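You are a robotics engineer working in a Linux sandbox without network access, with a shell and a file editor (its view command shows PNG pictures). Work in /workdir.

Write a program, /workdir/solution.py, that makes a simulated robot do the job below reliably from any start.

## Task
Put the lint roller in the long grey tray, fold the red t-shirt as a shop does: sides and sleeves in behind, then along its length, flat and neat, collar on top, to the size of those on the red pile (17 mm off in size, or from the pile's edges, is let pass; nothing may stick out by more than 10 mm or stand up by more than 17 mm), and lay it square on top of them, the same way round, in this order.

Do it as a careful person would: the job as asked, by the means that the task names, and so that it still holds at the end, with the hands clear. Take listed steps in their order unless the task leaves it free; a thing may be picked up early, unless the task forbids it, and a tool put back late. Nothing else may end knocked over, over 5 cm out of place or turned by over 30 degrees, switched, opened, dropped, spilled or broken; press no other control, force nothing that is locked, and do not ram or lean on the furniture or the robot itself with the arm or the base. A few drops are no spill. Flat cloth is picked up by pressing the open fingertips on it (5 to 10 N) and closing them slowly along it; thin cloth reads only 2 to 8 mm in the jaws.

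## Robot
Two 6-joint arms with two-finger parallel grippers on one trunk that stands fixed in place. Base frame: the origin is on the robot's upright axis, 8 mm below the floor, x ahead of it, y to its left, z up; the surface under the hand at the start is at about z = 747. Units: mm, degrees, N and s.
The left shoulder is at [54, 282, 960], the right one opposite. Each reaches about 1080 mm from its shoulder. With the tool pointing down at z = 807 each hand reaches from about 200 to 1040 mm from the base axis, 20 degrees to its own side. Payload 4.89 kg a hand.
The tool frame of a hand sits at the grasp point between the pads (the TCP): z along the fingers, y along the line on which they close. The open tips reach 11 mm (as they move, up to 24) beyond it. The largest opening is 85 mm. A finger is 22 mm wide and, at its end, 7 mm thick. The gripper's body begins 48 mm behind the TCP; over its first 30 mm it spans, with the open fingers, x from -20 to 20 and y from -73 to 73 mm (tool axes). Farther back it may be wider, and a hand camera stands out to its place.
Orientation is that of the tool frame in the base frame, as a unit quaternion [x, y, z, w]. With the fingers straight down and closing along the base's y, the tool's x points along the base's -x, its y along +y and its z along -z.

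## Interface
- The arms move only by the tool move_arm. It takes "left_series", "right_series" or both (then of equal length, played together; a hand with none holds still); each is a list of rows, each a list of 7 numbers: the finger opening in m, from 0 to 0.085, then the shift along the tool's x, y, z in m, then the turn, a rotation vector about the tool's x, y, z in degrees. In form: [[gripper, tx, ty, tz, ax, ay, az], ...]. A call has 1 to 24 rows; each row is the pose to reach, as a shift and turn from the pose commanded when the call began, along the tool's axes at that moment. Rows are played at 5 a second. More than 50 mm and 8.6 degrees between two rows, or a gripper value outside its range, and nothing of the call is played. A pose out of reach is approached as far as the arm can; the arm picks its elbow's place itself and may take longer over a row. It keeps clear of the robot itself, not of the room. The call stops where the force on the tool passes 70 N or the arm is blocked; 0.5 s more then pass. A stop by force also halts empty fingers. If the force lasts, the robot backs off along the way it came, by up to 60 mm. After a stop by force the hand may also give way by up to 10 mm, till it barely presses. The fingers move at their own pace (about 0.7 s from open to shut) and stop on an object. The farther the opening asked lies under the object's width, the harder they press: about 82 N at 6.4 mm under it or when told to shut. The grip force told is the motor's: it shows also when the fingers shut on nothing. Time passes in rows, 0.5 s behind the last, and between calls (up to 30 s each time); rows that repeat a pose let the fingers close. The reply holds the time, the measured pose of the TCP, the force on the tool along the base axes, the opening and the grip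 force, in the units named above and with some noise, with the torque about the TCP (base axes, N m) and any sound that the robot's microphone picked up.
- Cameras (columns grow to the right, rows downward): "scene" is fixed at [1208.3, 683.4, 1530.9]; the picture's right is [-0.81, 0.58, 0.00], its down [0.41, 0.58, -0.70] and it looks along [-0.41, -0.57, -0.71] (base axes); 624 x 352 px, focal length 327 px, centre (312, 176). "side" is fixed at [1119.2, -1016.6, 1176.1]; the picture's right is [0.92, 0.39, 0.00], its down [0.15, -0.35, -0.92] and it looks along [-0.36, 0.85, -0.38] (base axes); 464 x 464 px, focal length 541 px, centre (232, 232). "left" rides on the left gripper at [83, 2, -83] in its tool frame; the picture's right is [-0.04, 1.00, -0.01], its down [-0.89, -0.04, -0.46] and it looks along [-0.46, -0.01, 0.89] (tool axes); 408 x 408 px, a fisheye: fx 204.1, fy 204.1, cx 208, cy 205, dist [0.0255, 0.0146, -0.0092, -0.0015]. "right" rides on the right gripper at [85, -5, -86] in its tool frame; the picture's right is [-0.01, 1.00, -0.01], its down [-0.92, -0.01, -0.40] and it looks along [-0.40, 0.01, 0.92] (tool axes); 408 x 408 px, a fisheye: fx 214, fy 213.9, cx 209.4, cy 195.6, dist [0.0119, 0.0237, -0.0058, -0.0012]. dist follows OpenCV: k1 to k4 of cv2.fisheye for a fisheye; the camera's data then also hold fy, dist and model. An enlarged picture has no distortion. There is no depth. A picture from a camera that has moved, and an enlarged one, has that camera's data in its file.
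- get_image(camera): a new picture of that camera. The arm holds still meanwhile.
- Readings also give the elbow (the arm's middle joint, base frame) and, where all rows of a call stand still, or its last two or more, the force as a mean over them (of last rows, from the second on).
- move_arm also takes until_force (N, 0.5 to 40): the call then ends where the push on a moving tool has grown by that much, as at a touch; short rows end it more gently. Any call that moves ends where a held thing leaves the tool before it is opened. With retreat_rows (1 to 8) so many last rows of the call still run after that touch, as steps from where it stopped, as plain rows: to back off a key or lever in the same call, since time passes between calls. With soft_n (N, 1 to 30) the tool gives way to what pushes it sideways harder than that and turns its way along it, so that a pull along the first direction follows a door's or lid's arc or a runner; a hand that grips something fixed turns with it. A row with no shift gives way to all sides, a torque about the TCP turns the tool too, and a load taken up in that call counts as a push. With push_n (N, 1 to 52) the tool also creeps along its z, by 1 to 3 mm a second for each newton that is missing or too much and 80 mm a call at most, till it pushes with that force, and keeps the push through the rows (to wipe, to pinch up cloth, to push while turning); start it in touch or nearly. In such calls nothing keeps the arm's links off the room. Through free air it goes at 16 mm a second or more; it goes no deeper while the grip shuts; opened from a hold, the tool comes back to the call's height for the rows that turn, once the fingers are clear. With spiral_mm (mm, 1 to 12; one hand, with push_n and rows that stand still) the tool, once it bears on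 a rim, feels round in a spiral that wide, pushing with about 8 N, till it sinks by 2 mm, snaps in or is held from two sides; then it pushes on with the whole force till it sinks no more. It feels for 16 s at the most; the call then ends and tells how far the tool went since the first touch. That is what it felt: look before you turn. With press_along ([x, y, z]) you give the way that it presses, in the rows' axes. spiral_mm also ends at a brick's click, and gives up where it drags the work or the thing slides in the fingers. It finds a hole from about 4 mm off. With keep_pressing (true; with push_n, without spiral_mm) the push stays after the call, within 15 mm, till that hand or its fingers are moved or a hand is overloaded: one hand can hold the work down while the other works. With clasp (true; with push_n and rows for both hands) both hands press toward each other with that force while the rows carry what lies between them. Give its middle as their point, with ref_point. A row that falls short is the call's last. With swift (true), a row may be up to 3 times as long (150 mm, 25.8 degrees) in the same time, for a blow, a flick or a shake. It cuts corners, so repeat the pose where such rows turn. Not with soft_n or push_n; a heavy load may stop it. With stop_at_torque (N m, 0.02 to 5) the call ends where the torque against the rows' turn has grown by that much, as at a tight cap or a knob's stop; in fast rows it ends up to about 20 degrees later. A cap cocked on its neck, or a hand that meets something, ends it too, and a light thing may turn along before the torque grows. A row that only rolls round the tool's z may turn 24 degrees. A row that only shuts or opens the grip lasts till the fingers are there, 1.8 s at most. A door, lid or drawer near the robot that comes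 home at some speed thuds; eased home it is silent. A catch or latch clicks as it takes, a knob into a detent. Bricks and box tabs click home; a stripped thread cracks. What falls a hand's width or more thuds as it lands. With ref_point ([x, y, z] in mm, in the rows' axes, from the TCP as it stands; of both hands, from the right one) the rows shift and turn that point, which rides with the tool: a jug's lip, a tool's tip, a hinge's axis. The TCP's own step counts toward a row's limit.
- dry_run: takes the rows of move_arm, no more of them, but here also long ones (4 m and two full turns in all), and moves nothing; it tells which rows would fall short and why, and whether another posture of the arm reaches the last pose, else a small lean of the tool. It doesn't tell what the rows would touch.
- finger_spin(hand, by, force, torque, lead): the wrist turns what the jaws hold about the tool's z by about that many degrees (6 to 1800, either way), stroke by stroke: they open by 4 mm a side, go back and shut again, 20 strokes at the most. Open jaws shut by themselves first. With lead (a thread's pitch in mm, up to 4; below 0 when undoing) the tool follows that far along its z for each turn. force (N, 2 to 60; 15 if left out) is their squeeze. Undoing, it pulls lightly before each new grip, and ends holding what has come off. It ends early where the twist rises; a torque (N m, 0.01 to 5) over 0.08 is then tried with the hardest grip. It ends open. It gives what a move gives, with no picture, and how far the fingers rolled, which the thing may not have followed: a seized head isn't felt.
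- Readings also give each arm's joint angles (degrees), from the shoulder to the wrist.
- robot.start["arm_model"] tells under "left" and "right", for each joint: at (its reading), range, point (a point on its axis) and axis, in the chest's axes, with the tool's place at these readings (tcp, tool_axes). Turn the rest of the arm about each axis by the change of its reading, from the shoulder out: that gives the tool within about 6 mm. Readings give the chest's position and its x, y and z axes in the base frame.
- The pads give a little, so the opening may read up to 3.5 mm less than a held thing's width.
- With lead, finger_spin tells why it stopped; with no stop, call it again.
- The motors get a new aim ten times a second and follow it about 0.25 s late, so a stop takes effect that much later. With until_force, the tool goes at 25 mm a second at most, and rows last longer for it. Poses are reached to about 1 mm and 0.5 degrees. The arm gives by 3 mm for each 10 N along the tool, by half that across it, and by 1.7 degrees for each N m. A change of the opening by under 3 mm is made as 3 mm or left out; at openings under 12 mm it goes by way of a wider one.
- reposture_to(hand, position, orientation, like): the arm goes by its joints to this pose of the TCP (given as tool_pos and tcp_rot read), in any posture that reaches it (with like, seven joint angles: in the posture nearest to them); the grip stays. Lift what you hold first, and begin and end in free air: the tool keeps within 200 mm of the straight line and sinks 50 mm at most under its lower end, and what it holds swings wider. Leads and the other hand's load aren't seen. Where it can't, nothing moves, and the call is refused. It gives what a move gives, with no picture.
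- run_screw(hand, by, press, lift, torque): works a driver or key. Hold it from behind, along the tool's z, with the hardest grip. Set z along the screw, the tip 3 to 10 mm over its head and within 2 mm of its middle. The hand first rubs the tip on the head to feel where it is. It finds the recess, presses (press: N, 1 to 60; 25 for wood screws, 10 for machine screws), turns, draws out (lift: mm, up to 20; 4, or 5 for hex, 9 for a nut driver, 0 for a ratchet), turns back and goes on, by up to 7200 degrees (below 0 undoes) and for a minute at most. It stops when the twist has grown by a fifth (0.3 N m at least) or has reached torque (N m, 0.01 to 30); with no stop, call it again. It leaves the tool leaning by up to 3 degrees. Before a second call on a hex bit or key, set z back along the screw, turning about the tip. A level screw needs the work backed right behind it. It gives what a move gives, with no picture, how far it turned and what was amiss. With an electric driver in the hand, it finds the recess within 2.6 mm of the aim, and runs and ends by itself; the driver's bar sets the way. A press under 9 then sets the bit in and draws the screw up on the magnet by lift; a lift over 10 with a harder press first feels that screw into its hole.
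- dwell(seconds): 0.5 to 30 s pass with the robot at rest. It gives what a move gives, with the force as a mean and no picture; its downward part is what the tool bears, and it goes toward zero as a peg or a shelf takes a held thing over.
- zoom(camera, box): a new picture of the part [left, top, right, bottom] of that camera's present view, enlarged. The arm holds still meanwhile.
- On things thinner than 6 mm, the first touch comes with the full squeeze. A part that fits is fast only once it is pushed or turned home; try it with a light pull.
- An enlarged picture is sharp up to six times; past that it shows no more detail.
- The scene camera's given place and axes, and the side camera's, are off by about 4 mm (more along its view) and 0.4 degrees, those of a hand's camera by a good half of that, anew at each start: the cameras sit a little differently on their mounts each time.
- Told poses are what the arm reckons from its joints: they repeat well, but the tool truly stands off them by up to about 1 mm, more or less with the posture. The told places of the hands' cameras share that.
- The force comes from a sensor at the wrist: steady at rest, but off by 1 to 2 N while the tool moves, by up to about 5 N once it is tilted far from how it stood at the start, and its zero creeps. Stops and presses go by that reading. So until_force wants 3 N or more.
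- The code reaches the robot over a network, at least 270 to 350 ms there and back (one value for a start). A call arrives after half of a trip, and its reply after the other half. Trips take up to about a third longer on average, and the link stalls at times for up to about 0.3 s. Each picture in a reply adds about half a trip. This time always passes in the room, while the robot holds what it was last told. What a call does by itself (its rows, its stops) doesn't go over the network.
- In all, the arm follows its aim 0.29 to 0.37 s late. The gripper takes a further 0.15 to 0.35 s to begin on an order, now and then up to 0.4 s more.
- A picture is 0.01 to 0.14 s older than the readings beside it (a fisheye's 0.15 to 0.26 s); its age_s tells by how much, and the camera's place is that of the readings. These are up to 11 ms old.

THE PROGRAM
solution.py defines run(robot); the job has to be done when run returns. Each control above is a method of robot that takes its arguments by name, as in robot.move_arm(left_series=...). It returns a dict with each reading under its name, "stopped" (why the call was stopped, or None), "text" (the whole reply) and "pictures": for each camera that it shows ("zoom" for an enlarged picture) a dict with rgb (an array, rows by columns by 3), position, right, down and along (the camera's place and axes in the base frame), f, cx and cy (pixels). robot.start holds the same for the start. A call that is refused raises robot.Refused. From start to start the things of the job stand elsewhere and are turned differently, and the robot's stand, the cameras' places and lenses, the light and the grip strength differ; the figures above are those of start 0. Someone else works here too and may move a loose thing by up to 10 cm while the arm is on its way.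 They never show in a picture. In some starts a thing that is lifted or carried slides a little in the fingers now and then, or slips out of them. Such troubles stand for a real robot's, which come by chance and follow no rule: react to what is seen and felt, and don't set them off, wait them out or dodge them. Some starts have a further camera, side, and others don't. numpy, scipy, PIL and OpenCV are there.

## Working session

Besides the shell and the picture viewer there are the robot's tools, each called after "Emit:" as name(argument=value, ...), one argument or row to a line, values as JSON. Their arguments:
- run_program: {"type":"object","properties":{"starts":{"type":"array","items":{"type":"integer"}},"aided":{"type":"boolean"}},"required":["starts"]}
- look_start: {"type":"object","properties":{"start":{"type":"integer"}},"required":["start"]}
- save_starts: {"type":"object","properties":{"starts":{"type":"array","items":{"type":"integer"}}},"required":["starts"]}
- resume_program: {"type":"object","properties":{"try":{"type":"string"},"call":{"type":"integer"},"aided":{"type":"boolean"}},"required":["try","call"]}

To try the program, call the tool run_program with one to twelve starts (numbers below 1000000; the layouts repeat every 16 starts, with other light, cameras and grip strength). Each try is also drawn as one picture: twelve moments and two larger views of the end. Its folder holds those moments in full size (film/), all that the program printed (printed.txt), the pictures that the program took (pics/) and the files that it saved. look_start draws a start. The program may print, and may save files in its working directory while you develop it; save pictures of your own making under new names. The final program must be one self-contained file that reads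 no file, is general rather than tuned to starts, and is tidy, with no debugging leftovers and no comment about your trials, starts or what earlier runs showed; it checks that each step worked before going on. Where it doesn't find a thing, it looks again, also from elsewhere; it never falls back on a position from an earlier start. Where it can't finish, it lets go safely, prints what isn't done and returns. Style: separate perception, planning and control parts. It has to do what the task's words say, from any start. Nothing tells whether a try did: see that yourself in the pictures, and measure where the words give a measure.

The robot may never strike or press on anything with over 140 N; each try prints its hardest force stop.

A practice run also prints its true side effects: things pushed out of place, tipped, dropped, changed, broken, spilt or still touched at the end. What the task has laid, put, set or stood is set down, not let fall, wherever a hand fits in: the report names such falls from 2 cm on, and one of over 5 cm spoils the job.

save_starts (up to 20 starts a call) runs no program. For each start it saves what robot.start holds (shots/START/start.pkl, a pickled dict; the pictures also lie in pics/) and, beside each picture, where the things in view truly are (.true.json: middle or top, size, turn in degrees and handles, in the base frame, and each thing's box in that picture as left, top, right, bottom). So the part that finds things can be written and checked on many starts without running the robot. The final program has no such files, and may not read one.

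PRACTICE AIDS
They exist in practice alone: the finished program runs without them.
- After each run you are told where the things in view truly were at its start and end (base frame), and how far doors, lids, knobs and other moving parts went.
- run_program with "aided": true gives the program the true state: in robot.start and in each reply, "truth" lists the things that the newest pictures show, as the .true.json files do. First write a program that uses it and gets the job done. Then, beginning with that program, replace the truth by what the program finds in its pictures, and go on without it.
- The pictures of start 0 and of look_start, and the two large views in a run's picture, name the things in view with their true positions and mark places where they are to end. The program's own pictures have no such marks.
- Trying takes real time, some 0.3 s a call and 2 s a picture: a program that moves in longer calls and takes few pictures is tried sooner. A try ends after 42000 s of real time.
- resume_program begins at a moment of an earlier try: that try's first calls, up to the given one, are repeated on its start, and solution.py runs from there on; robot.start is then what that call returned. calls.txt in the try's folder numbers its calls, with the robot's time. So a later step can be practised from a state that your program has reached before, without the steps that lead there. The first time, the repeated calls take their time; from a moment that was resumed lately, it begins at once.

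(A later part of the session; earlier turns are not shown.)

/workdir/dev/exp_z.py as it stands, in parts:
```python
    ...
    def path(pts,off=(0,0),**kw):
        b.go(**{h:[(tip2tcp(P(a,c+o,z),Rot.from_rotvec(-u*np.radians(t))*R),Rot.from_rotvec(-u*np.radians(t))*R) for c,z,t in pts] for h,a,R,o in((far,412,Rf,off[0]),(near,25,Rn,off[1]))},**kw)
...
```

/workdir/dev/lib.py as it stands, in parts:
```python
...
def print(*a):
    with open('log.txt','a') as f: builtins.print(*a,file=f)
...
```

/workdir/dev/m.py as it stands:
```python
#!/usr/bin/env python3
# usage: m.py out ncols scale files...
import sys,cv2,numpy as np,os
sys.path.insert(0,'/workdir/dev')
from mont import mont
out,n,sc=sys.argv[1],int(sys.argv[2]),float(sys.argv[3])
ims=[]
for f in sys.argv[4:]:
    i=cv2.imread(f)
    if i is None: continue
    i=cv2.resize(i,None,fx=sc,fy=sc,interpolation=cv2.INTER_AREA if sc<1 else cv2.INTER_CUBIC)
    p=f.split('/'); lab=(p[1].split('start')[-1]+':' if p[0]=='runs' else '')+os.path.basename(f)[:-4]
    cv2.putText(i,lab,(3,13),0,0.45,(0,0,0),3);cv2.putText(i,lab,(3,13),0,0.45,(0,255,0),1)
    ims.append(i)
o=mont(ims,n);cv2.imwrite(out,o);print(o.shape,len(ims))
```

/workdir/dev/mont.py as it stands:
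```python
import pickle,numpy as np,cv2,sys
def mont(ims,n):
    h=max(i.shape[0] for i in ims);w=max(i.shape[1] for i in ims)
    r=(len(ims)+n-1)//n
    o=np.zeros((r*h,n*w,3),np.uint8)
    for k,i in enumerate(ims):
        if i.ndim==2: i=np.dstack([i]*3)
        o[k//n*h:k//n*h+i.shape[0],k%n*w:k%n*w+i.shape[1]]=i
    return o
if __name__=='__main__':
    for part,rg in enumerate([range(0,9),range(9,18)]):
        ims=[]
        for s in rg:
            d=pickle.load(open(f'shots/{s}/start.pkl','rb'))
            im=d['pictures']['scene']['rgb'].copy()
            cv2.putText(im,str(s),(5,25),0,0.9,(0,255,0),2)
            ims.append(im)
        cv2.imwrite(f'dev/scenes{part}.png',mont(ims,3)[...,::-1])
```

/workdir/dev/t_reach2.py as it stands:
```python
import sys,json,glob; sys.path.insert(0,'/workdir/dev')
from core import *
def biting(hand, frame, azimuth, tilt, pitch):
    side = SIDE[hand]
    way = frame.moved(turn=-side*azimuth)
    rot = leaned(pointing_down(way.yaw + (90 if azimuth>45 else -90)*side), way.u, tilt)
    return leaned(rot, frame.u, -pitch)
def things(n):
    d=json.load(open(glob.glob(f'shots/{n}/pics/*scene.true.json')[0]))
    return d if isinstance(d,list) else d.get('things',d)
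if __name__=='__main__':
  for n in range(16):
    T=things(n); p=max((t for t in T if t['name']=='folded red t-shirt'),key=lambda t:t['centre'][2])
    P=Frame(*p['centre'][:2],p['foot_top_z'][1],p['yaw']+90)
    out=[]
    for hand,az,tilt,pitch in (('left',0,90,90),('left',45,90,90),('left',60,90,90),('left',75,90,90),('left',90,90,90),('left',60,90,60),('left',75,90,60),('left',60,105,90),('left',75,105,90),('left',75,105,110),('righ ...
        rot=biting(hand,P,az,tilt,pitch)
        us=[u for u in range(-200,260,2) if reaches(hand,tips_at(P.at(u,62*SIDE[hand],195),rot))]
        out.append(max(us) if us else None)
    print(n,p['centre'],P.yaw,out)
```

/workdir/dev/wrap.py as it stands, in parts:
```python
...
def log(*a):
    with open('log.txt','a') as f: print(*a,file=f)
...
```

Emit:
run_program(
  starts=[240,242,244,245,246,247,248,249,251,252,253,254],
  aided=true,
)

```text
start 240: the program ran to its end; ended at 297 s after 143 calls; force stops 0; side effects: none; picture: runs/015_start240/film.png
truly, at the start (base frame, mm): lint roller middle [896.0, 390.0, 771.0], turned -151.0 degrees; roller tray top [903.0, -479.0, 751.0], turned -93.0 degrees; red t-shirt middle [781.0, -27.0, 750.0], its own corners (two of the hem, then the upper outer ends) [[545.0, 134.0, 749.0], [554.0, -199.0, 750.0], [902.0, -276.0, 750.0], [889.0, 229.0, 750.0]], the middle of its top edge [984.0, -21.0, 749.0], 100% lying open; folded red t-shirt middle [673.0, -428.0, 799.0], turned -92.0 degrees; folded red t-shirt middle [672.0, -429.0, 778.0], turned -91.0 degrees; folded red t-shirt middle [678.0, -437.0, 757.0], turned -94.0 degrees
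truly, at the end (base frame, mm): lint roller middle [903.0, -486.0, 774.0], turned 177.0 degrees; roller tray top [903.0, -479.0, 751.0], turned -93.0 degrees; red t-shirt middle [667.0, -428.0, 822.0], its own corners (two of the hem, then the upper outer ends) [[748.0, -397.0, 814.0], [757.0, -465.0, 815.0], [739.0, -405.0, 817.0], [736.0, -474.0, 829.0]], the middle of its top edge [784.0, -429.0, 811.0], 28% lying open; folded red t-shirt middle [671.0, -429.0, 799.0], turned -92.0 degrees; folded red t-shirt middle [669.0, -430.0, 778.0], turned -91.0 degrees; folded red t-shirt middle [675.0, -438.0, 757.0], turned -94.0 degrees; long grey tray middle [903.0, -479.0, 760.0], turned -93.0 degrees

start 242: the program ran to its end; ended at 194 s after 91 calls; force stops 0; side effects: child tee is still touched; picture: runs/015_start242/film.png
truly, at the start (base frame, mm): lint roller middle [849.0, 359.0, 757.0], turned 35.0 degrees; roller tray top [836.0, -448.0, 740.0], turned -103.0 degrees; red t-shirt middle [733.0, -27.0, 738.0], its own corners (two of the hem, then the upper outer ends) [[503.0, 142.0, 738.0], [500.0, -191.0, 738.0], [845.0, -281.0, 739.0], [850.0, 224.0, 739.0]], the middle of its top edge [936.0, -29.0, 737.0], 100% lying open; folded red t-shirt middle [559.0, -439.0, 788.0], turned -92.0 degrees; folded red t-shirt middle [561.0, -436.0, 767.0], turned -91.0 degrees; folded red t-shirt middle [567.0, -444.0, 746.0], turned -93.0 degrees; long grey tray middle [836.0, -448.0, 748.0], turned -103.0 degrees
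truly, at the end (base frame, mm): lint roller middle [840.0, -442.0, 761.0], turned -13.0 degrees; roller tray top [836.0, -448.0, 740.0], turned -103.0 degrees; red t-shirt middle [570.0, -436.0, 841.0], its own corners (two of the hem, then the upper outer ends) [[620.0, -407.0, 800.0], [621.0, -472.0, 805.0], [594.0, -422.0, 803.0], [626.0, -460.0, 802.0]], the middle of its top edge [682.0, -437.0, 793.0], 25% lying open; folded red t-shirt middle [560.0, -439.0, 788.0], turned -92.0 degrees; folded red t-shirt middle [561.0, -436.0, 767.0], turned -91.0 degrees; folded red t-shirt middle [567.0, -444.0, 746.0], turned -93.0 degrees; long grey tray middle [836.0, -448.0, 748.0], turned -103.0 degrees
EXC

start 244: the program ran to its end; ended at 177 s after 83 calls; force stops 0; side effects: none; picture: runs/015_start244/film.png
truly, at the start (base frame, mm): lint roller middle [738.0, 365.0, 757.0], turned 130.0 degrees; roller tray top [848.0, -448.0, 739.0], turned -102.0 degrees; red t-shirt middle [759.0, -25.0, 738.0], its own corners (two of the hem, then the upper outer ends) [[535.0, 152.0, 737.0], [519.0, -180.0, 738.0], [861.0, -282.0, 738.0], [885.0, 222.0, 738.0]], the middle of its top edge [961.0, -34.0, 737.0], 100% lying open; folded red t-shirt middle [589.0, -410.0, 787.0], turned -100.0 degrees; folded red t-shirt middle [587.0, -412.0, 766.0], turned -99.0 degrees; folded red t-shirt middle [592.0, -420.0, 745.0], turned -102.0 degrees; long grey tray middle [848.0, -448.0, 748.0], turned -102.0 degrees
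truly, at the end (base frame, mm): lint roller middle [854.0, -450.0, 761.0], turned -11.0 degrees; roller tray top [851.0, -449.0, 739.0], turned -102.0 degrees; red t-shirt middle [745.0, -2.0, 749.0], its own corners (two of the hem, then the upper outer ends) [[848.0, 1.0, 738.0], [817.0, -47.0, 744.0], [811.0, 11.0, 744.0], [766.0, -76.0, 756.0]], the middle of its top edge [859.0, -11.0, 737.0], 27% lying open; folded red t-shirt middle [589.0, -410.0, 787.0], turned -100.0 degrees; long grey tray middle [851.0, -449.0, 748.0], turned -102.0 degrees; folded red t-shirt middle [587.0, -412.0, 766.0], turned -99.0 degrees; folded red t-shirt middle [592.0, -420.0, 745.0], turned -102.0 degrees
EXC

start 245: the program ran to its end; ended at 185 s after 83 calls; force stops 0; side effects: none; picture: runs/015_start245/film.png
truly, at the start (base frame, mm): lint roller middle [746.0, 235.0, 751.0], turned -117.0 degrees; roller tray top [874.0, -539.0, 734.0], turned -101.0 degrees; red t-shirt middle [773.0, -73.0, 733.0], its own corners (two of the hem, then the upper outer ends) [[543.0, 96.0, 732.0], [539.0, -237.0, 733.0], [885.0, -326.0, 733.0], [890.0, 179.0, 733.0]], the middle of its top edge [975.0, -75.0, 732.0], 100% lying open; folded red t-shirt middle [614.0, -380.0, 782.0], turned -94.0 degrees; folded red t-shirt middle [616.0, -379.0, 761.0], turned -93.0 degrees; folded red t-shirt middle [619.0, -387.0, 740.0], turned -95.0 degrees; long grey tray middle [874.0, -539.0, 742.0], turned -101.0 degrees
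truly, at the end (base frame, mm): lint roller middle [877.0, -543.0, 755.0], turned 170.0 degrees; roller tray top [874.0, -539.0, 734.0], turned -101.0 degrees; red t-shirt middle [606.0, -382.0, 804.0], its own corners (two of the hem, then the upper outer ends) [[714.0, -343.0, 799.0], [700.0, -423.0, 800.0], [668.0, -362.0, 800.0], [649.0, -443.0, 807.0]], the middle of its top edge [721.0, -376.0, 796.0], 30% lying open; folded red t-shirt middle [614.0, -380.0, 782.0], turned -94.0 degrees; folded red t-shirt middle [616.0, -379.0, 761.0], turned -93.0 degrees; folded red t-shirt middle [619.0, -387.0, 740.0], turned -95.0 degrees; long grey tray middle [874.0, -539.0, 742.0], turned -101.0 degrees
EXC

start 246: the program ran to its end; ended at 286 s after 139 calls; force stops 0; side effects: none; picture: runs/015_start246/film.png
truly, at the start (base frame, mm): lint roller middle [723.0, 353.0, 754.0], turned -93.0 degrees; roller tray top [872.0, -389.0, 737.0], turned -68.0 degrees; red t-shirt middle [752.0, 50.0, 737.0], its own corners (two of the hem, then the upper outer ends) [[513.0, 192.0, 735.0], [539.0, -139.0, 735.0], [853.0, -97.0, 748.0], [852.0, 304.0, 736.0]], the middle of its top edge [956.0, 57.0, 735.0], 96% lying open; folded red t-shirt middle [646.0, -310.0, 785.0], turned -93.0 degrees; folded red t-shirt middle [644.0, -312.0, 764.0], turned -91.0 degrees; folded red t-shirt middle [650.0, -320.0, 743.0], turned -94.0 degrees; long grey tray middle [872.0, -389.0, 745.0], turned -68.0 degrees
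truly, at the end (base frame, mm): lint roller middle [873.0, -393.0, 758.0], turned -158.0 degrees; roller tray top [872.0, -389.0, 737.0], turned -68.0 degrees; red t-shirt middle [634.0, -309.0, 809.0], its own corners (two of the hem, then the upper outer ends) [[711.0, -282.0, 799.0], [716.0, -326.0, 806.0], [705.0, -267.0, 803.0], [711.0, -352.0, 811.0]], the middle of its top edge [756.0, -313.0, 797.0], 29% lying open; folded red t-shirt middle [646.0, -310.0, 785.0], turned -93.0 degrees; folded red t-shirt middle [644.0, -312.0, 764.0], turned -91.0 degrees; folded red t-shirt middle [650.0, -320.0, 743.0], turned -94.0 degrees; long grey tray middle [872.0, -389.0, 745.0], turned -68.0 degrees; child shirts carton middle [1064.0, -483.0, 836.0], turned -83.0 degrees

start 247: the program ran to its end; ended at 292 s after 138 calls; force stops 0; side effects: none; picture: runs/015_start247/film.png
truly, at the start (base frame, mm): lint roller middle [811.0, 335.0, 767.0], turned -106.0 degrees; roller tray top [861.0, -494.0, 748.0], turned -82.0 degrees; red t-shirt middle [769.0, -40.0, 747.0], its own corners (two of the hem, then the upper outer ends) [[532.0, 118.0, 746.0], [543.0, -215.0, 747.0], [893.0, -288.0, 747.0], [875.0, 216.0, 747.0]], the middle of its top edge [972.0, -33.0, 746.0], 100% lying open; folded red t-shirt middle [640.0, -398.0, 797.0], turned -94.0 degrees; folded red t-shirt middle [639.0, -399.0, 775.0], turned -92.0 degrees; folded red t-shirt middle [644.0, -407.0, 755.0], turned -95.0 degrees; long grey tray middle [861.0, -494.0, 757.0], turned -82.0 degrees
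truly, at the end (base frame, mm): lint roller middle [860.0, -493.0, 770.0], turned -172.0 degrees; roller tray top [861.0, -494.0, 748.0], turned -82.0 degrees; red t-shirt middle [622.0, -399.0, 819.0], its own corners (two of the hem, then the upper outer ends) [[738.0, -343.0, 816.0], [716.0, -443.0, 823.0], [671.0, -391.0, 812.0], [665.0, -446.0, 822.0]], the middle of its top edge [731.0, -393.0, 816.0], 29% lying open; folded red t-shirt middle [640.0, -398.0, 797.0], turned -94.0 degrees; folded red t-shirt middle [639.0, -399.0, 775.0], turned -92.0 degrees; folded red t-shirt middle [644.0, -407.0, 755.0], turned -95.0 degrees; long grey tray middle [861.0, -494.0, 757.0], turned -82.0 degrees; child shirts carton middle [1023.0, -617.0, 845.0], turned -93.0 degrees

start 248: the program ran to its end; ended at 242 s after 122 calls; force stops 0; side effects: none; picture: runs/015_start248/film.png
truly, at the start (base frame, mm): lint roller middle [711.0, 377.0, 765.0], turned -70.0 degrees; roller tray top [940.0, -331.0, 748.0], turned -83.0 degrees; red t-shirt middle [769.0, 39.0, 747.0], its own corners (two of the hem, then the upper outer ends) [[516.0, 172.0, 746.0], [567.0, -158.0, 747.0], [923.0, -187.0, 746.0], [865.0, 287.0, 745.0]], the middle of its top edge [958.0, 65.0, 762.0], 100% lying open; folded red t-shirt middle [685.0, -410.0, 796.0], turned -93.0 degrees; folded red t-shirt middle [684.0, -416.0, 775.0], turned -92.0 degrees; folded red t-shirt middle [690.0, -424.0, 754.0], turned -95.0 degrees
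truly, at the end (base frame, mm): lint roller middle [942.0, -338.0, 769.0], turned -173.0 degrees; roller tray top [941.0, -331.0, 748.0], turned -83.0 degrees; red t-shirt middle [670.0, -403.0, 821.0], its own corners (two of the hem, then the upper outer ends) [[761.0, -351.0, 810.0], [736.0, -461.0, 809.0], [741.0, -379.0, 818.0], [735.0, -439.0, 808.0]], the middle of its top edge [793.0, -412.0, 810.0], 30% lying open; folded red t-shirt middle [685.0, -410.0, 796.0], turned -93.0 degrees; folded red t-shirt middle [684.0, -416.0, 775.0], turned -92.0 degrees; folded red t-shirt middle [690.0, -424.0, 754.0], turned -95.0 degrees; long grey tray middle [941.0, -331.0, 757.0], turned -83.0 degrees; child shirts carton middle [1124.0, -473.0, 839.0], turned -89.0 degrees

start 249: the program ran to its end; ended at 208 s after 93 calls; force stops 0; side effects: child tee is still touched; picture: runs/015_start249/film.png
truly, at the start (base frame, mm): lint roller middle [704.0, 385.0, 760.0], turned 137.0 degrees; roller tray top [847.0, -425.0, 742.0], turned -103.0 degrees; red t-shirt middle [766.0, -12.0, 742.0], its own corners (two of the hem, then the upper outer ends) [[719.0, 66.0, 757.0], [524.0, -167.0, 743.0], [869.0, -264.0, 741.0], [877.0, 241.0, 741.0]], the middle of its top edge [961.0, -13.0, 740.0], 94% lying open; folded red t-shirt middle [583.0, -360.0, 790.0], turned -93.0 degrees; folded red t-shirt middle [584.0, -358.0, 769.0], turned -91.0 degrees; folded red t-shirt middle [589.0, -365.0, 748.0], turned -94.0 degrees; long grey tray middle [847.0, -425.0, 751.0], turned -103.0 degrees
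truly, at the end (base frame, mm): lint roller middle [846.0, -415.0, 764.0], turned -13.0 degrees; roller tray top [847.0, -425.0, 742.0], turned -103.0 degrees; red t-shirt middle [578.0, -354.0, 816.0], its own corners (two of the hem, then the upper outer ends) [[678.0, -325.0, 811.0], [680.0, -389.0, 811.0], [635.0, -306.0, 816.0], [631.0, -402.0, 811.0]], the middle of its top edge [686.0, -362.0, 811.0], 25% lying open; folded red t-shirt middle [602.0, -353.0, 790.0], turned -94.0 degrees; folded red t-shirt middle [601.0, -352.0, 769.0], turned -93.0 degrees; folded red t-shirt middle [604.0, -360.0, 748.0], turned -96.0 degrees; long grey tray middle [847.0, -425.0, 751.0], turned -103.0 degrees
EXC

start 251: the program ran to its end; ended at 244 s after 123 calls; force stops 0; side effects: none; picture: runs/015_start251/film.png
truly, at the start (base frame, mm): lint roller middle [897.0, 307.0, 763.0], turned -114.0 degrees; roller tray top [939.0, -487.0, 746.0], turned -108.0 degrees; red t-shirt middle [789.0, -55.0, 744.0], its own corners (two of the hem, then the upper outer ends) [[550.0, 101.0, 744.0], [565.0, -231.0, 744.0], [915.0, -302.0, 745.0], [892.0, 202.0, 745.0]], the middle of its top edge [992.0, -46.0, 744.0], 100% lying open; folded red t-shirt middle [659.0, -476.0, 794.0], turned -99.0 degrees; folded red t-shirt middle [658.0, -481.0, 773.0], turned -97.0 degrees; folded red t-shirt middle [663.0, -489.0, 752.0], turned -100.0 degrees
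truly, at the end (base frame, mm): lint roller middle [934.0, -488.0, 767.0], turned 162.0 degrees; roller tray top [939.0, -487.0, 746.0], turned -108.0 degrees; red t-shirt middle [644.0, -470.0, 818.0], its own corners (two of the hem, then the upper outer ends) [[737.0, -448.0, 811.0], [727.0, -502.0, 813.0], [712.0, -444.0, 820.0], [721.0, -505.0, 816.0]], the middle of its top edge [755.0, -502.0, 806.0], 29% lying open; folded red t-shirt middle [657.0, -473.0, 794.0], turned -99.0 degrees; folded red t-shirt middle [655.0, -479.0, 773.0], turned -98.0 degrees; folded red t-shirt middle [660.0, -487.0, 752.0], turned -101.0 degrees; long grey tray middle [939.0, -487.0, 754.0], turned -108.0 degrees; child shirts carton middle [1096.0, -603.0, 839.0], turned -91.0 degrees

start 252: the program ran to its end; ended at 246 s after 124 calls; force stops 0; side effects: none; picture: runs/015_start252/film.png
truly, at the start (base frame, mm): lint roller middle [671.0, 373.0, 765.0], turned 26.0 degrees; roller tray top [898.0, -414.0, 747.0], turned -110.0 degrees; red t-shirt middle [763.0, 28.0, 746.0], its own corners (two of the hem, then the upper outer ends) [[518.0, 169.0, 745.0], [552.0, -163.0, 745.0], [910.0, -200.0, 745.0], [860.0, 280.0, 745.0]], the middle of its top edge [952.0, 61.0, 745.0], 100% lying open; folded red t-shirt middle [648.0, -343.0, 795.0], turned -95.0 degrees; folded red t-shirt middle [646.0, -347.0, 774.0], turned -94.0 degrees; folded red t-shirt middle [652.0, -355.0, 753.0], turned -96.0 degrees; long grey tray middle [898.0, -414.0, 755.0], turned -110.0 degrees
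truly, at the end (base frame, mm): lint roller middle [899.0, -410.0, 768.0], turned -20.0 degrees; roller tray top [898.0, -414.0, 747.0], turned -110.0 degrees; red t-shirt middle [635.0, -344.0, 817.0], its own corners (two of the hem, then the upper outer ends) [[744.0, -304.0, 816.0], [727.0, -382.0, 812.0], [702.0, -329.0, 811.0], [680.0, -410.0, 821.0]], the middle of its top edge [746.0, -322.0, 812.0], 28% lying open; folded red t-shirt middle [645.0, -343.0, 795.0], turned -95.0 degrees; folded red t-shirt middle [643.0, -346.0, 774.0], turned -93.0 degrees; folded red t-shirt middle [649.0, -354.0, 753.0], turned -96.0 degrees; long grey tray middle [898.0, -414.0, 755.0], turned -110.0 degrees; child shirts carton middle [1073.0, -520.0, 847.0], turned -92.0 degrees

start 253: the program ran to its end; ended at 313 s after 153 calls; force stops 0; side effects: none; picture: runs/015_start253/film.png
truly, at the start (base frame, mm): lint roller middle [689.0, 454.0, 768.0], turned -66.0 degrees; roller tray top [880.0, -363.0, 751.0], turned -114.0 degrees; red t-shirt middle [765.0, 54.0, 749.0], its own corners (two of the hem, then the upper outer ends) [[520.0, 200.0, 749.0], [549.0, -132.0, 749.0], [902.0, -187.0, 750.0], [858.0, 315.0, 750.0]], the middle of its top edge [967.0, 72.0, 748.0], 100% lying open; folded red t-shirt middle [627.0, -375.0, 799.0], turned -91.0 degrees; folded red t-shirt middle [626.0, -376.0, 778.0], turned -90.0 degrees; folded red t-shirt middle [632.0, -384.0, 757.0], turned -92.0 degrees
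truly, at the end (base frame, mm): lint roller middle [875.0, -364.0, 772.0], turned 156.0 degrees; roller tray top [880.0, -363.0, 751.0], turned -114.0 degrees; red t-shirt middle [614.0, -374.0, 821.0], its own corners (two of the hem, then the upper outer ends) [[704.0, -334.0, 811.0], [704.0, -404.0, 816.0], [678.0, -342.0, 817.0], [681.0, -412.0, 830.0]], the middle of its top edge [728.0, -368.0, 811.0], 28% lying open; folded red t-shirt middle [623.0, -375.0, 799.0], turned -91.0 degrees; folded red t-shirt middle [622.0, -375.0, 778.0], turned -89.0 degrees; folded red t-shirt middle [628.0, -383.0, 757.0], turned -92.0 degrees; long grey tray middle [880.0, -363.0, 759.0], turned -114.0 degrees; child shirts carton middle [1071.0, -480.0, 847.0], turned -100.0 degrees

start 254: the program ran to its end; ended at 249 s after 122 calls; force stops 0; side effects: none; picture: runs/015_start254/film.png
truly, at the start (base frame, mm): lint roller middle [796.0, 436.0, 772.0], turned -153.0 degrees; roller tray top [856.0, -381.0, 753.0], turned -86.0 degrees; red t-shirt middle [793.0, 48.0, 752.0], its own corners (two of the hem, then the upper outer ends) [[560.0, 213.0, 751.0], [562.0, -120.0, 752.0], [909.0, -203.0, 752.0], [905.0, 301.0, 752.0]], the middle of its top edge [995.0, 50.0, 751.0], 100% lying open; folded red t-shirt middle [626.0, -388.0, 801.0], turned -94.0 degrees; folded red t-shirt middle [626.0, -388.0, 780.0], turned -93.0 degrees; folded red t-shirt middle [630.0, -395.0, 759.0], turned -96.0 degrees; long grey tray middle [856.0, -381.0, 762.0], turned -86.0 degrees
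truly, at the end (base frame, mm): lint roller middle [852.0, -385.0, 776.0], turned -176.0 degrees; roller tray top [856.0, -381.0, 753.0], turned -86.0 degrees; red t-shirt middle [610.0, -383.0, 826.0], its own corners (two of the hem, then the upper outer ends) [[701.0, -351.0, 813.0], [675.0, -419.0, 816.0], [672.0, -345.0, 823.0], [679.0, -435.0, 822.0]], the middle of its top edge [734.0, -399.0, 813.0], 29% lying open; folded red t-shirt middle [626.0, -388.0, 801.0], turned -94.0 degrees; folded red t-shirt middle [626.0, -388.0, 780.0], turned -93.0 degrees; folded red t-shirt middle [630.0, -395.0, 759.0], turned -96.0 degrees; long grey tray middle [856.0, -381.0, 762.0], turned -86.0 degrees; child shirts carton middle [1072.0, -521.0, 846.0], turned -95.0 degrees
```

```bash
cd /workdir; cat > dev/d.py <<'E'
import sys,glob,re,ast
for d in sorted(glob.glob(f'runs/{sys.argv[1]}_*')):
    out=['== '+d.split('start')[-1]]; cur=''
    for l in open(d+'/log.txt'):
        l=l.strip().replace(', ',',')
        if l.startswith('VAR'): out[0]+=' '+l[4:]
        elif m:=re.match(r'\[\d+\] #\d+ rt\d+ (strip|folded shirt|stack) (\[.*\]) (\d+)',l): cur=m[1]; L=m[3]
        elif l.startswith('widths'):
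            w=ast.literal_eval(l.split()[1]); w=[w[0],w[len(w)//2],w[-1]] if cur=='strip' else w
            out.append(f' {cur[:5]} L{L} {w}'.replace(', ',','))
        elif m:=re.match(r'(strip|folded shirt|END|PAT) own (\S+) neck (\S+) mid (\S+) top (\d+) corn (\S+)',l):
            own=ast.literal_eval(m[2]); c=ast.literal_eval(m[6])
            if m[1]=='strip': out[-1]+=f' neck v{ast.literal_eval(m[3])[1]} top{m[5]}'
            elif m[1]=='PAT': out[-1]+=f' pat{m[5]}'
            else: out[-1]+=f' hem{own[0][:2]}{own[1][:2]} neck{ast.literal_eval(m[3])[:2]} top{m[5]}'.replace(', ',',')+(f' corn{c}'.replace(', ',',') if m[1]=='END' else '')
        elif l.startswith('pinch'): out[-1]+=' g'+'/'.join(re.findall(r'[\d.]+',l))
        elif l.startswith('bite') and 'own' not in l: out[-1]+=' '+l.split('] ')[0]+']'
        elif l.startswith(('core.','clipped','dry','note','solution.')) or 'Error' in l: out.append('  !'+l[:150])
    print('\n'.join(out))
E
python3 dev/d.py 015; for s in 242 244 245 249; do echo == $s; grep -A1 'solution.py' runs/015_start$s/log.txt | tail -n 1 | cut -c1-120; tail -n 2 runs/015_start$s/moves.txt | cut -c1-420; done
```

```text
== 240 (1,75,0,60,30) g3.8/3.1
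 strip L442 [178,171,167] neck v2 top21 g7.3/6.6
 folde L233 [165,167,172,173,175,177,182,181] hem[72,28][75,-28] neck[107,2] top34 bite [5.6,5.2]
 stack L230 [161,168,172,178,181,187,195,200] hem[76,35][87,-33] neck[113,4] top35 corn[[101,95],[-101,68],[-98,-73],[104,-95]] pat34 pat33
 stack L230 [161,170,173,178,181,187,195,200]
== 242 (1,75,5,30,30) g4.1/2.7
 strip L439 [172,171,166] neck v3 top21 g7.1/6.8
 folde L233 [172,180,181,186,193,199,203,205] hem[65,31][56,-34] neck[108,1] top45 bite [8.0,7.1]
  !core.FellShort: a hand fell short of its way
== 244 (1,75,5,60,30)
  !dry right hand would fall short: row 16 (row 16: the arm would meet the other arm; short by 17.0 mm and 2.0 degrees; another posture of the arm reache g3.2/3.2
 strip L428 [175,169,159] neck v6 top21 g7.7/6.4
 folde L221 [164,168,167,173,173,176,176] hem[91,22][70,-31] neck[104,13] top37
  !core.FellShort: a hand fell short of its way
== 245 (1,75,0,30,70) g3.5/3.5
 strip L435 [178,179,171] neck v8 top21 g8.0/7.2
 folde L229 [183,181,181,183,187,192,195,195] hem[90,43][75,-55] neck[106,13] top36 bite [6.4,6.4]
  !core.FellShort: a hand fell short of its way
== 246 (1,75,0,60,70) g3.3/3.0
 strip L433 [164,167,160] neck v0 top22 g7.0/7.0
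 folde L232 [161,162,165,168,172,178,181,179] hem[70,33][69,-19] neck[110,-2] top34 bite [4.8,5.9]
 stack L242 [149,168,172,174,182,189,196,201] hem[63,31][71,-12] neck[110,3] top35 corn[[83,108],[-117,57],[-105,-70],[103,-98]] pat35 pat31
 stack L242 [151,169,172,174,182,189,195,201]
== 247 (0,75,5,30,30) g4.0/3.2
 strip L431 [174,177,166] neck v9 top21 g8.0/7.6
 folde L222 [180,181,181,185,194,200,208] hem[91,73][78,-33] neck[98,7] top47 bite [8.0,7.2]
 stack L230 [184,188,192,199,210,215,218,221] hem[94,62][79,-40] neck[90,11] top39 corn[[80,105],[-112,81],[-112,-89],[69,-113]] pat37 pat37
 stack L226 [183,186,190,197,208,212,216,218]
== 248 (1,50,5,60,30) g3.2/3.6
 strip L440 [167,167,163] neck v9 top24 g5.6/5.9
 folde L237 [170,180,180,181,186,192,193,189] hem[74,42][57,-44] neck[110,8] top44 bite [6.8,5.9]
 stack L241 [174,186,186,192,199,207,214,218] hem[73,63][53,-49] neck[108,4] top41 corn[[-103,84],[-110,-78],[83,-103],[86,108]] pat40 pat37
 stack L240 [173,185,185,192,198,206,214,217]
== 249 (0,75,5,30,70) g4.0/4.0
 strip L435 [172,166,160] neck v2 top25 g8.3/7.6
 folde L221 [161,167,165,168,174,180,183] hem[81,42][90,-22] neck[99,-1] top36 bite [7.2,6.1]
  !core.FellShort: a hand fell short of its way
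== 251 (1,50,5,30,30) g3.2/3.2
 strip L432 [165,165,158] neck v0 top23 g7.7/6.4
 folde L225 [165,167,171,175,184,193,197] hem[77,50][68,-19] neck[106,-12] top41
  !clipped left 98.5 70.5 225 90 24
  !clipped left 95.5 71.5 192 90 24 bite [6.7,6.1]
 stack L237 [172,178,180,185,194,203,209,212] hem[75,37][74,-18] neck[101,-13] top40 corn[[-107,78],[-114,-80],[89,-103],[84,107]] pat40 pat38
 stack L237 [171,177,180,186,195,203,209,212]
== 252 (0,75,5,60,70) g3.5/4.5
 strip L423 [170,167,157] neck v15 top24 g7.7/7.7
 folde L218 [164,168,170,177,182,188,190] hem[99,40][80,-36] neck[106,25] top33 bite [5.9,5.9]
 stack L231 [170,177,180,189,193,199,205,209] hem[95,47][85,-32] neck[99,30] top36 corn[[87,106],[-110,72],[-105,-80],[92,-100]] pat34 pat34
 stack L231 [170,178,181,189,193,199,205,209]
== 253 (1,75,5,60,70) g2.3/3.2
 strip L435 [174,167,163] neck v3 top20 g7.2/7.2
 folde L227 [170,174,171,175,178,187,193,189] hem[79,31][73,-29] neck[105,6] top34 bite [6.1,4.9]
 stack L234 [169,177,176,181,187,194,200,206] hem[80,42][81,-28] neck[105,9] top35 corn[[90,108],[-110,69],[-106,-73],[102,-90]] pat35 pat33
 stack L234 [169,178,176,182,188,193,199,206]
== 254 (1,50,5,30,70) g4.4/3.7
 strip L436 [171,167,160] neck v8 top24 g6.7/6.7
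 folde L233 [177,179,179,178,184,187,190,189] hem[74,33][59,-32] neck[109,1] top46 bite [7.8,8.1]
 stack L242 [176,182,183,182,188,193,200,202] hem[72,42][51,-28] neck[108,-4] top38 corn[[-101,89],[-112,-75],[92,-103],[98,101]] pat37 pat37
 stack L242 [176,182,183,183,188,193,200,203]
== 242
    j.carry_cloth(stage(plans,3),120); log(' gaps',[A.gap(h) for h in SIDE])
89 [191] rt1215 l:[647.2, -358.9, 1029.8] g7.7 F[0.5, 1.2, -3.7] r:[637.6, -511.3, 1031.9] g7.1 F[-2.6, 1.4, 0.9]  
91 [194] rt1285 l:[511.5, -356.5, 897.6] g7.7 F[0.3, 0.6, -2.9] r:[514.4, -509.0, 910.9] g7.1 F[-3.0, 1.7, 0.7]  ['right hand out of reach, approached as far as the arm can: row 9 (row 9: joint 6 at its end (1 is at the shoulder); short by 18.0 mm and 1.0 degrees)']
== 244
    j.stereo('k',K,near(K))
80 [172] rt1174 l:[811.2, 1.2, 993.1] g85.1 F[-0.3, 0.6, -0.7] r:[468.0, -540.1, 1024.4] g85.1 F[-0.4, 0.0, -0.3]  
83 [176] rt1180 r:[794.6, -83.4, 958.9] g83.5 F[-39.5, -34.5, 0.1]  ['right hand out of reach, approached as far as the arm can: row 14 (row 14: the arm would meet the other arm; short by 25.0 mm and 0.0 degrees)']
== 245
    A.let_go(SIDE,30); A.travel({'left':parked('left',j.table)},j.table+170)
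81 [181] rt1402 l:[525.9, -296.2, 818.1] g6.1 F[-0.8, 0.5, 1.5] r:[508.8, -448.5, 819.8] g6.1 F[0.2, -0.7, 0.7]  
83 [185] rt1483 l:[512.6, -269.4, 836.0] g30.1 F[-1.9, 1.2, -0.7] r:[489.0, -459.6, 834.2] g30.1 F[0.6, -1.4, -0.1]  ["right hand out of reach, approached as far as the arm can: row 7 (row 7: the arm would meet the robot's body; short by 8.0 mm and 0.0 degrees)"]
== 249
    j.carry_cloth(stage(plans,3),120); log(' gaps',[A.gap(h) for h in SIDE])
91 [202] rt1234 l:[704.9, -286.5, 1037.2] g6.8 F[-2.0, 0.1, -0.1] r:[698.6, -424.1, 1045.0] g6.1 F[-0.2, 1.0, -0.5]  
93 [208] rt1360 l:[496.5, -282.6, 839.4] g6.8 F[-1.9, -0.7, 0.5] r:[485.9, -419.3, 849.6] g5.8 F[-0.3, 1.4, -0.8]  ["right hand out of reach, approached as far as the arm can: row 14 (row 14: the arm would meet the robot's body; short by 8.0 mm and 3.0 degrees)"]
```

```bash
cd /workdir; python3 dev/st.py 8 runs/015_start{240,246,247,248,251,252,253,254}/stereo_k.pkl runs/015_*/stereo_q.pkl
```

```text
(no output)
```

View /workdir/dev/a.png

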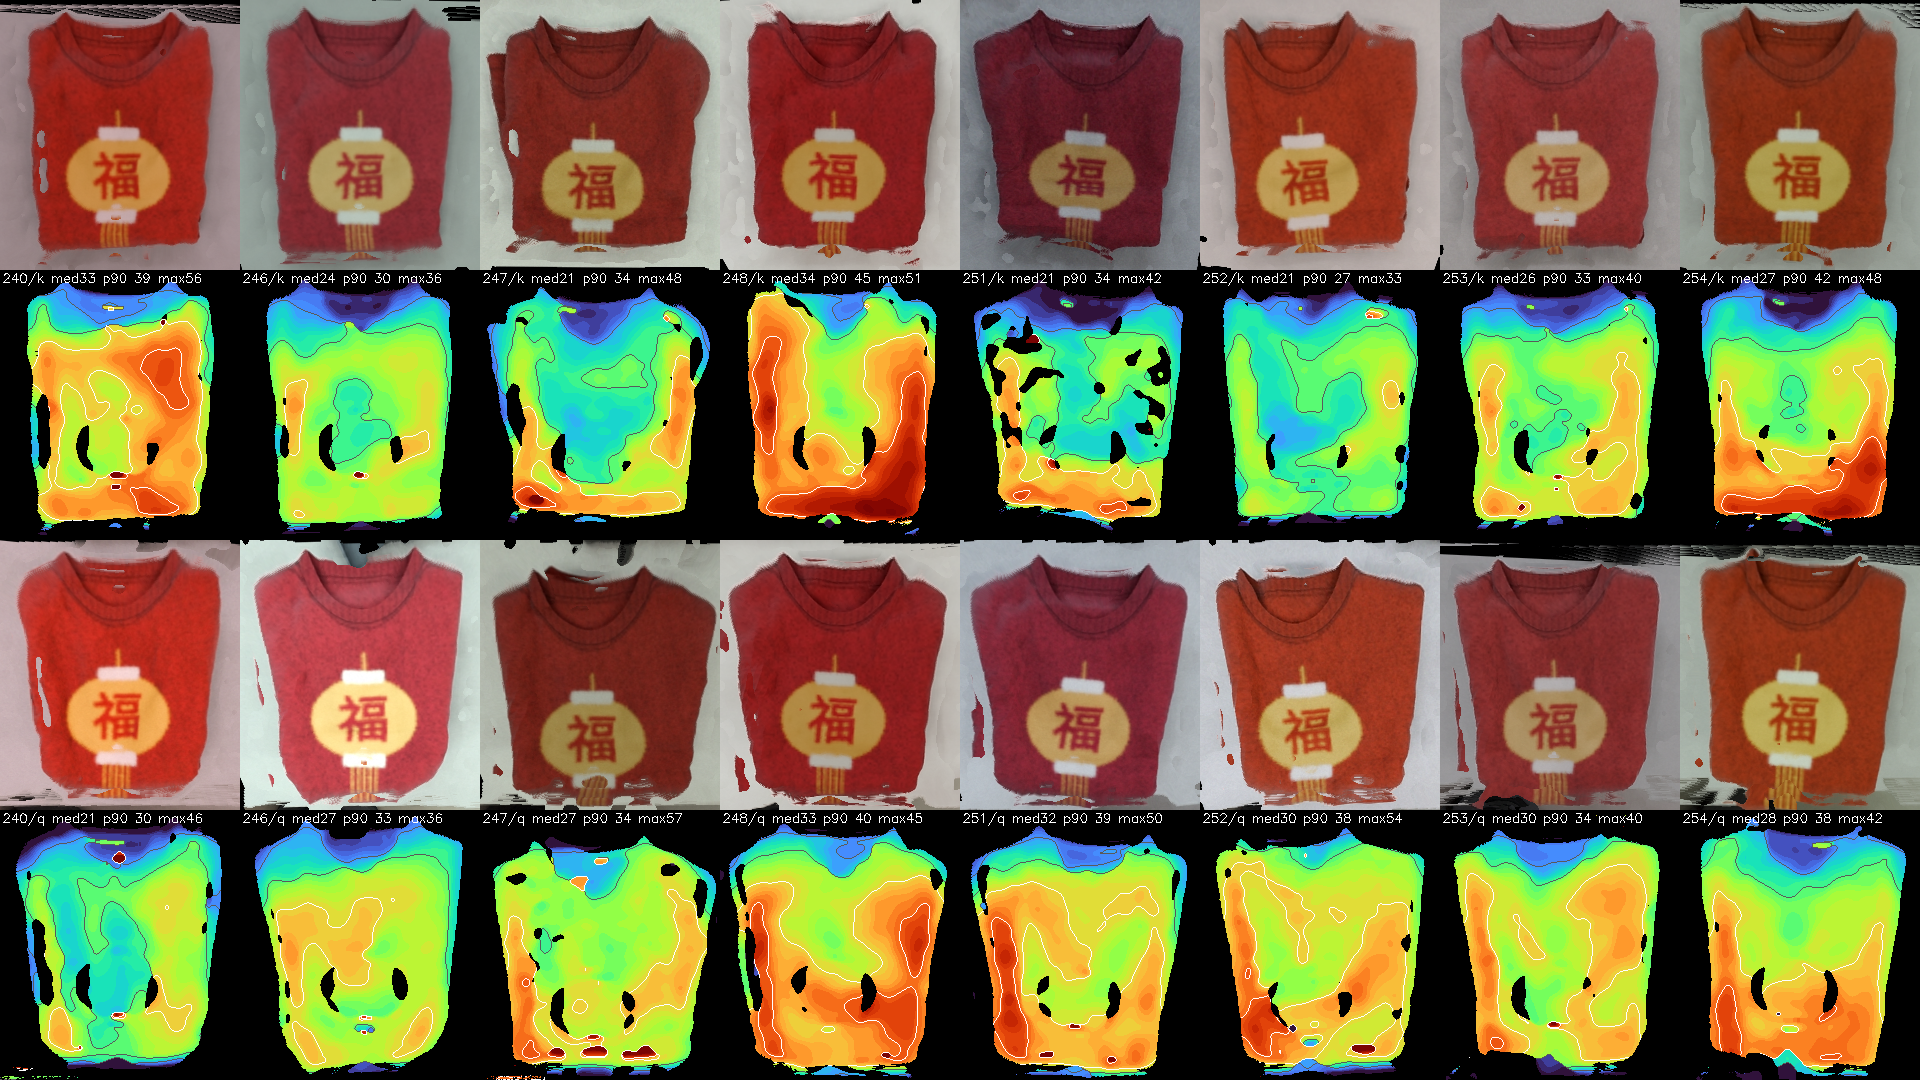

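```bash
cd /workdir
python3 - <<'E'
import glob,pickle,sys
sys.path.insert(0,'dev')
last=None
for f in sorted(glob.glob('runs/015_start249/c*.pkl')):
    c,t=pickle.load(open(f,'rb')); p=t.get('folded red t-shirt',{}).get('centre')
    if p!=last: print(f,p)
    last=p
E
sed -n '/^6[0-9] /,$p' runs/015_start249/moves.txt | cut -c1-140 | tail -n 22; grep -h "strip own" runs/015_*/log.txt | sed 's/, /,/g; s/ mid.*corn/ /' | cut -c1-170; for d in runs/008_*; do grep -E "taper|^(strip|laid|rel|pack|end)" $d/printed.txt | sed 's/, /,/g; s/own.*corn//' | tr '\n' ' ' | cut -c1-200; echo; done
```

```text
runs/015_start249/c002_left_left.pkl [583.0, -360.0, 790.0]
runs/015_start249/c089_side_zoom.pkl [602.0, -353.0, 780.0]
runs/015_start249/c092_side_zoom.pkl [602.0, -353.0, 790.0]
62 [134] rt434 l:[578.5, 115.0, 947.4] g4.0 F[-0.6, -0.9, 0.3] r:[929.5, 110.1, 946.1] g3.6 F[-0.6, 1.0, -0.4]  
63 [138] rt513 l:[574.2, -69.9, 769.8] g4.0 F[-0.1, -0.9, 0.2] r:[926.6, -72.7, 767.4] g3.6 F[-0.5, 1.0, 0.4]  
64 [140] rt549 l:[574.4, -71.3, 771.7] g22.0 F[-0.4, -0.9, 0.1] r:[925.6, -73.8, 768.8] g21.6 F[0.0, 2.1, 1.1]  
65 [143] rt559 l:[574.7, -78.6, 873.7] g22.0 F[0.3, -0.7, -0.3] r:[925.7, -83.0, 871.4] g21.6 F[0.5, 1.1, -0.6]  
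66 [148] rt563 l:[787.3, 15.9, 1075.4] g85.3 F[-0.1, -0.2, -0.2] r:[469.3, -539.9, 1026.0] g85.3 F[0.2, 0.6, 0.0]  
68 [153] rt569 l:[742.2, 68.3, 807.0] g75.2 F[0.1, 0.3, -0.2] r:[738.6, -52.6, 807.5] g75.2 F[-0.1, 0.2, -0.2]  
69 [155] rt588 l:[741.6, 68.5, 769.5] g75.2 F[0.2, -0.2, 0.3] r:[740.4, -51.0, 769.4] g75.2 F[0.3, 0.4, 0.0]  
70 [157] rt615 l:[742.4, 68.2, 757.9] g75.6 F[-0.4, 0.2, 4.8] r:[741.4, -51.6, 759.1] g75.6 F[-0.7, 0.2, 5.7]  
71 [161] rt724 l:[743.7, 67.8, 767.0] g8.3 F[-0.7, 1.0, 18.5] r:[742.8, -50.7, 767.8] g7.6 F[1.5, 1.5, 18.1]  
72 [163] rt806 l:[906.9, 70.6, 944.0] g7.9 F[-0.8, -3.2, -0.3] r:[906.1, -57.0, 942.6] g7.2 F[-0.6, 3.6, -0.3]  
74 [168] rt923 l:[655.0, 73.8, 773.4] g7.6 F[-2.0, -5.2, 0.8] r:[655.1, -55.5, 773.3] g7.2 F[-0.1, 4.6, 0.2]  
75 [172] rt981 l:[615.3, 86.5, 817.1] g30.2 F[-2.3, -1.5, -0.1] r:[614.9, -66.3, 815.3] g29.9 F[0.2, 1.2, -0.4]  
76 [176] rt985 l:[810.3, 7.6, 996.2] g85.3 F[0.0, 0.3, 0.2] r:[468.3, -539.7, 1028.9] g85.3 F[0.1, 0.0, -0.1]  
79 [178] rt988 l:[817.7, -24.4, 956.1] g85.3 F[0.4, 0.3, 0.0]  
82 [181] rt991 l:[823.2, 51.6, 955.8] g85.3 F[0.0, 0.0, 0.0]  
85 [186] rt997 l:[470.0, 539.8, 1029.6] g85.3 F[0.4, 0.0, 0.2] r:[470.0, -540.2, 1028.9] g85.3 F[-0.3, 0.2, -0.1]  
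86 [191] rt1001 l:[653.9, 102.2, 820.0] g50.0 F[-2.1, -0.4, 0.2] r:[635.6, -57.2, 820.9] g50.4 F[-0.3, 1.1, -0.9]  
87 [193] rt1020 l:[662.1, 83.4, 776.0] g50.0 F[-2.3, 0.1, 0.3] r:[653.9, -47.8, 776.2] g50.4 F[-0.6, 0.5, -0.5]  
88 [194] rt1056 l:[662.3, 82.1, 775.6] g7.2 F[-2.3, -0.1, 0.1] r:[654.7, -47.4, 774.6] g6.1 F[-0.8, 1.0, -0.3]  
90 [198] rt1155 l:[786.6, 85.6, 1041.9] g6.8 F[-1.8, 0.2, -0.3] r:[783.2, -50.9, 1049.6] g6.1 F[-0.1, 0.7, -1.1]  
91 [202] rt1234 l:[704.9, -286.5, 1037.2] g6.8 F[-2.0, 0.1, -0.1] r:[698.6, -424.1, 1045.0] g6.1 F[-0.2, 1.0, -0.5]  
93 [208] rt1360 l:[496.5, -282.6, 839.4] g6.8 F[-1.9, -0.7, 0.5] r:[485.9, -419.3, 849.6] g5.8 F[-0.3, 1.4, -0.8]  ["right hand out of reach
   strip own [[-221,13,2],[-219,-20,2],[118,73,2],[116,-74,6]] neck [210,2,2]  [[206,82],[-217,85],[-218,-90],[207,-78]]
   strip own [[-221,13,1],[-219,-17,1],[119,70,1],[123,-70,7]] neck [213,3,1]  [[207,81],[-216,86],[-219,-85],[205,-84]]
   strip own [[-221,16,1],[-215,-19,1],[110,58,0],[119,-69,4]] neck [212,6,1]  [[-215,86],[-215,-90],[209,-76],[208,85]]
   strip own [[-223,17,2],[-217,-35,2],[118,54,1],[118,-78,9]] neck [211,8,2]  [[206,86],[-220,86],[-218,-94],[203,-85]]
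   strip own [[-219,13,2],[-217,-11,2],[117,73,1],[112,-55,5]] neck [212,0,2]  [[-215,81],[-218,-85],[209,-80],[208,80]]
   strip own [[-226,18,1],[-222,-30,1],[110,60,1],[113,-72,7]] neck [207,9,1]  [[202,87],[-224,88],[-223,-88],[203,-79]]
   strip own [[-216,4,2],[-221,-16,2],[119,72,9],[128,-80,2]] neck [211,9,4]  [[-217,85],[-218,-80],[204,-77],[213,77]]
   strip own [[-216,38,2],[-222,-14,2],[113,71,5],[112,-72,1]] neck [208,2,2]  [[205,82],[-207,94],[-222,-68],[203,-76]]
   strip own [[-220,19,2],[-220,-5,1],[118,82,2],[118,-66,7]] neck [212,0,2]  [[-215,85],[-219,-83],[209,-80],[206,78]]
   strip own [[-220,14,1],[-211,-29,1],[117,53,0],[110,-69,4]] neck [212,15,1]  [[-216,84],[-213,-89],[205,-82],[214,78]]
   strip own [[-221,17,1],[-219,-20,1],[118,72,1],[116,-74,6]] neck [211,3,1]  [[-217,87],[-218,-89],[209,-77],[206,82]]
   strip own [[-223,15,1],[-218,-16,1],[120,78,0],[116,-62,4]] neck [212,8,1]  [[206,85],[-219,85],[-217,-85],[207,-77]]
```

```bash
cd /workdir; python3 dev/m.py dev/b.png 3 0.9 $(ls runs/015_start249/film/* | tail -n 2) runs/015_start249/v_bite_side.png $(ls runs/015_start242/film/* | tail -n 2) runs/015_start242/v_bite_side.png; python3 - <<'E'
import pickle,numpy as np
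s=pickle.load(open('shots/0/start.pkl','rb'))
m=s['arm_model']['right']
print(m if not isinstance(m,dict) else {k:v for k,v in m.items()})
E
```

```text
(836, 1728, 3) 6
{'at': [1.68, 5.98, 0.0, 104.43, 110.44, 89.98, 1.69], 'range': [[-170.0, 170.0], [-95.0, 112.0], [0.0, 0.0], [2.0, 164.0], [-66.0, 273.0], [-170.0, 170.0], [-175.0, 175.0]], 'point': [[60.0, -420.0, 0.0], [55.9, -282.1, 0.0], [55.9, -282.1, 0.0], [104.1, -411.7, 422.7], [471.3, -400.9, 285.9], [467.6, -274.0, 285.9], [567.6, -271.0, 186.0]], 'axis': [[0.0, 0.0, 1.0], [-0.0294, 0.9996, 0.0], [0.0, 0.0, 0.0], [-0.0294, 0.9996, 0.0], [0.0294, -0.9996, 0.0], [-0.9996, -0.0294, -0.0003], [0.0003, 0.0004, -1.0]], 'slides': [False, False, False, False, False, False, False], 'tcp': [567.6, -270.9, 43.9], 'tool_axes': [[-1.0, 0.0001, -0.0003], [0.0001, 1.0, 0.0004], [0.0003, 0.0004, -1.0]]}
```

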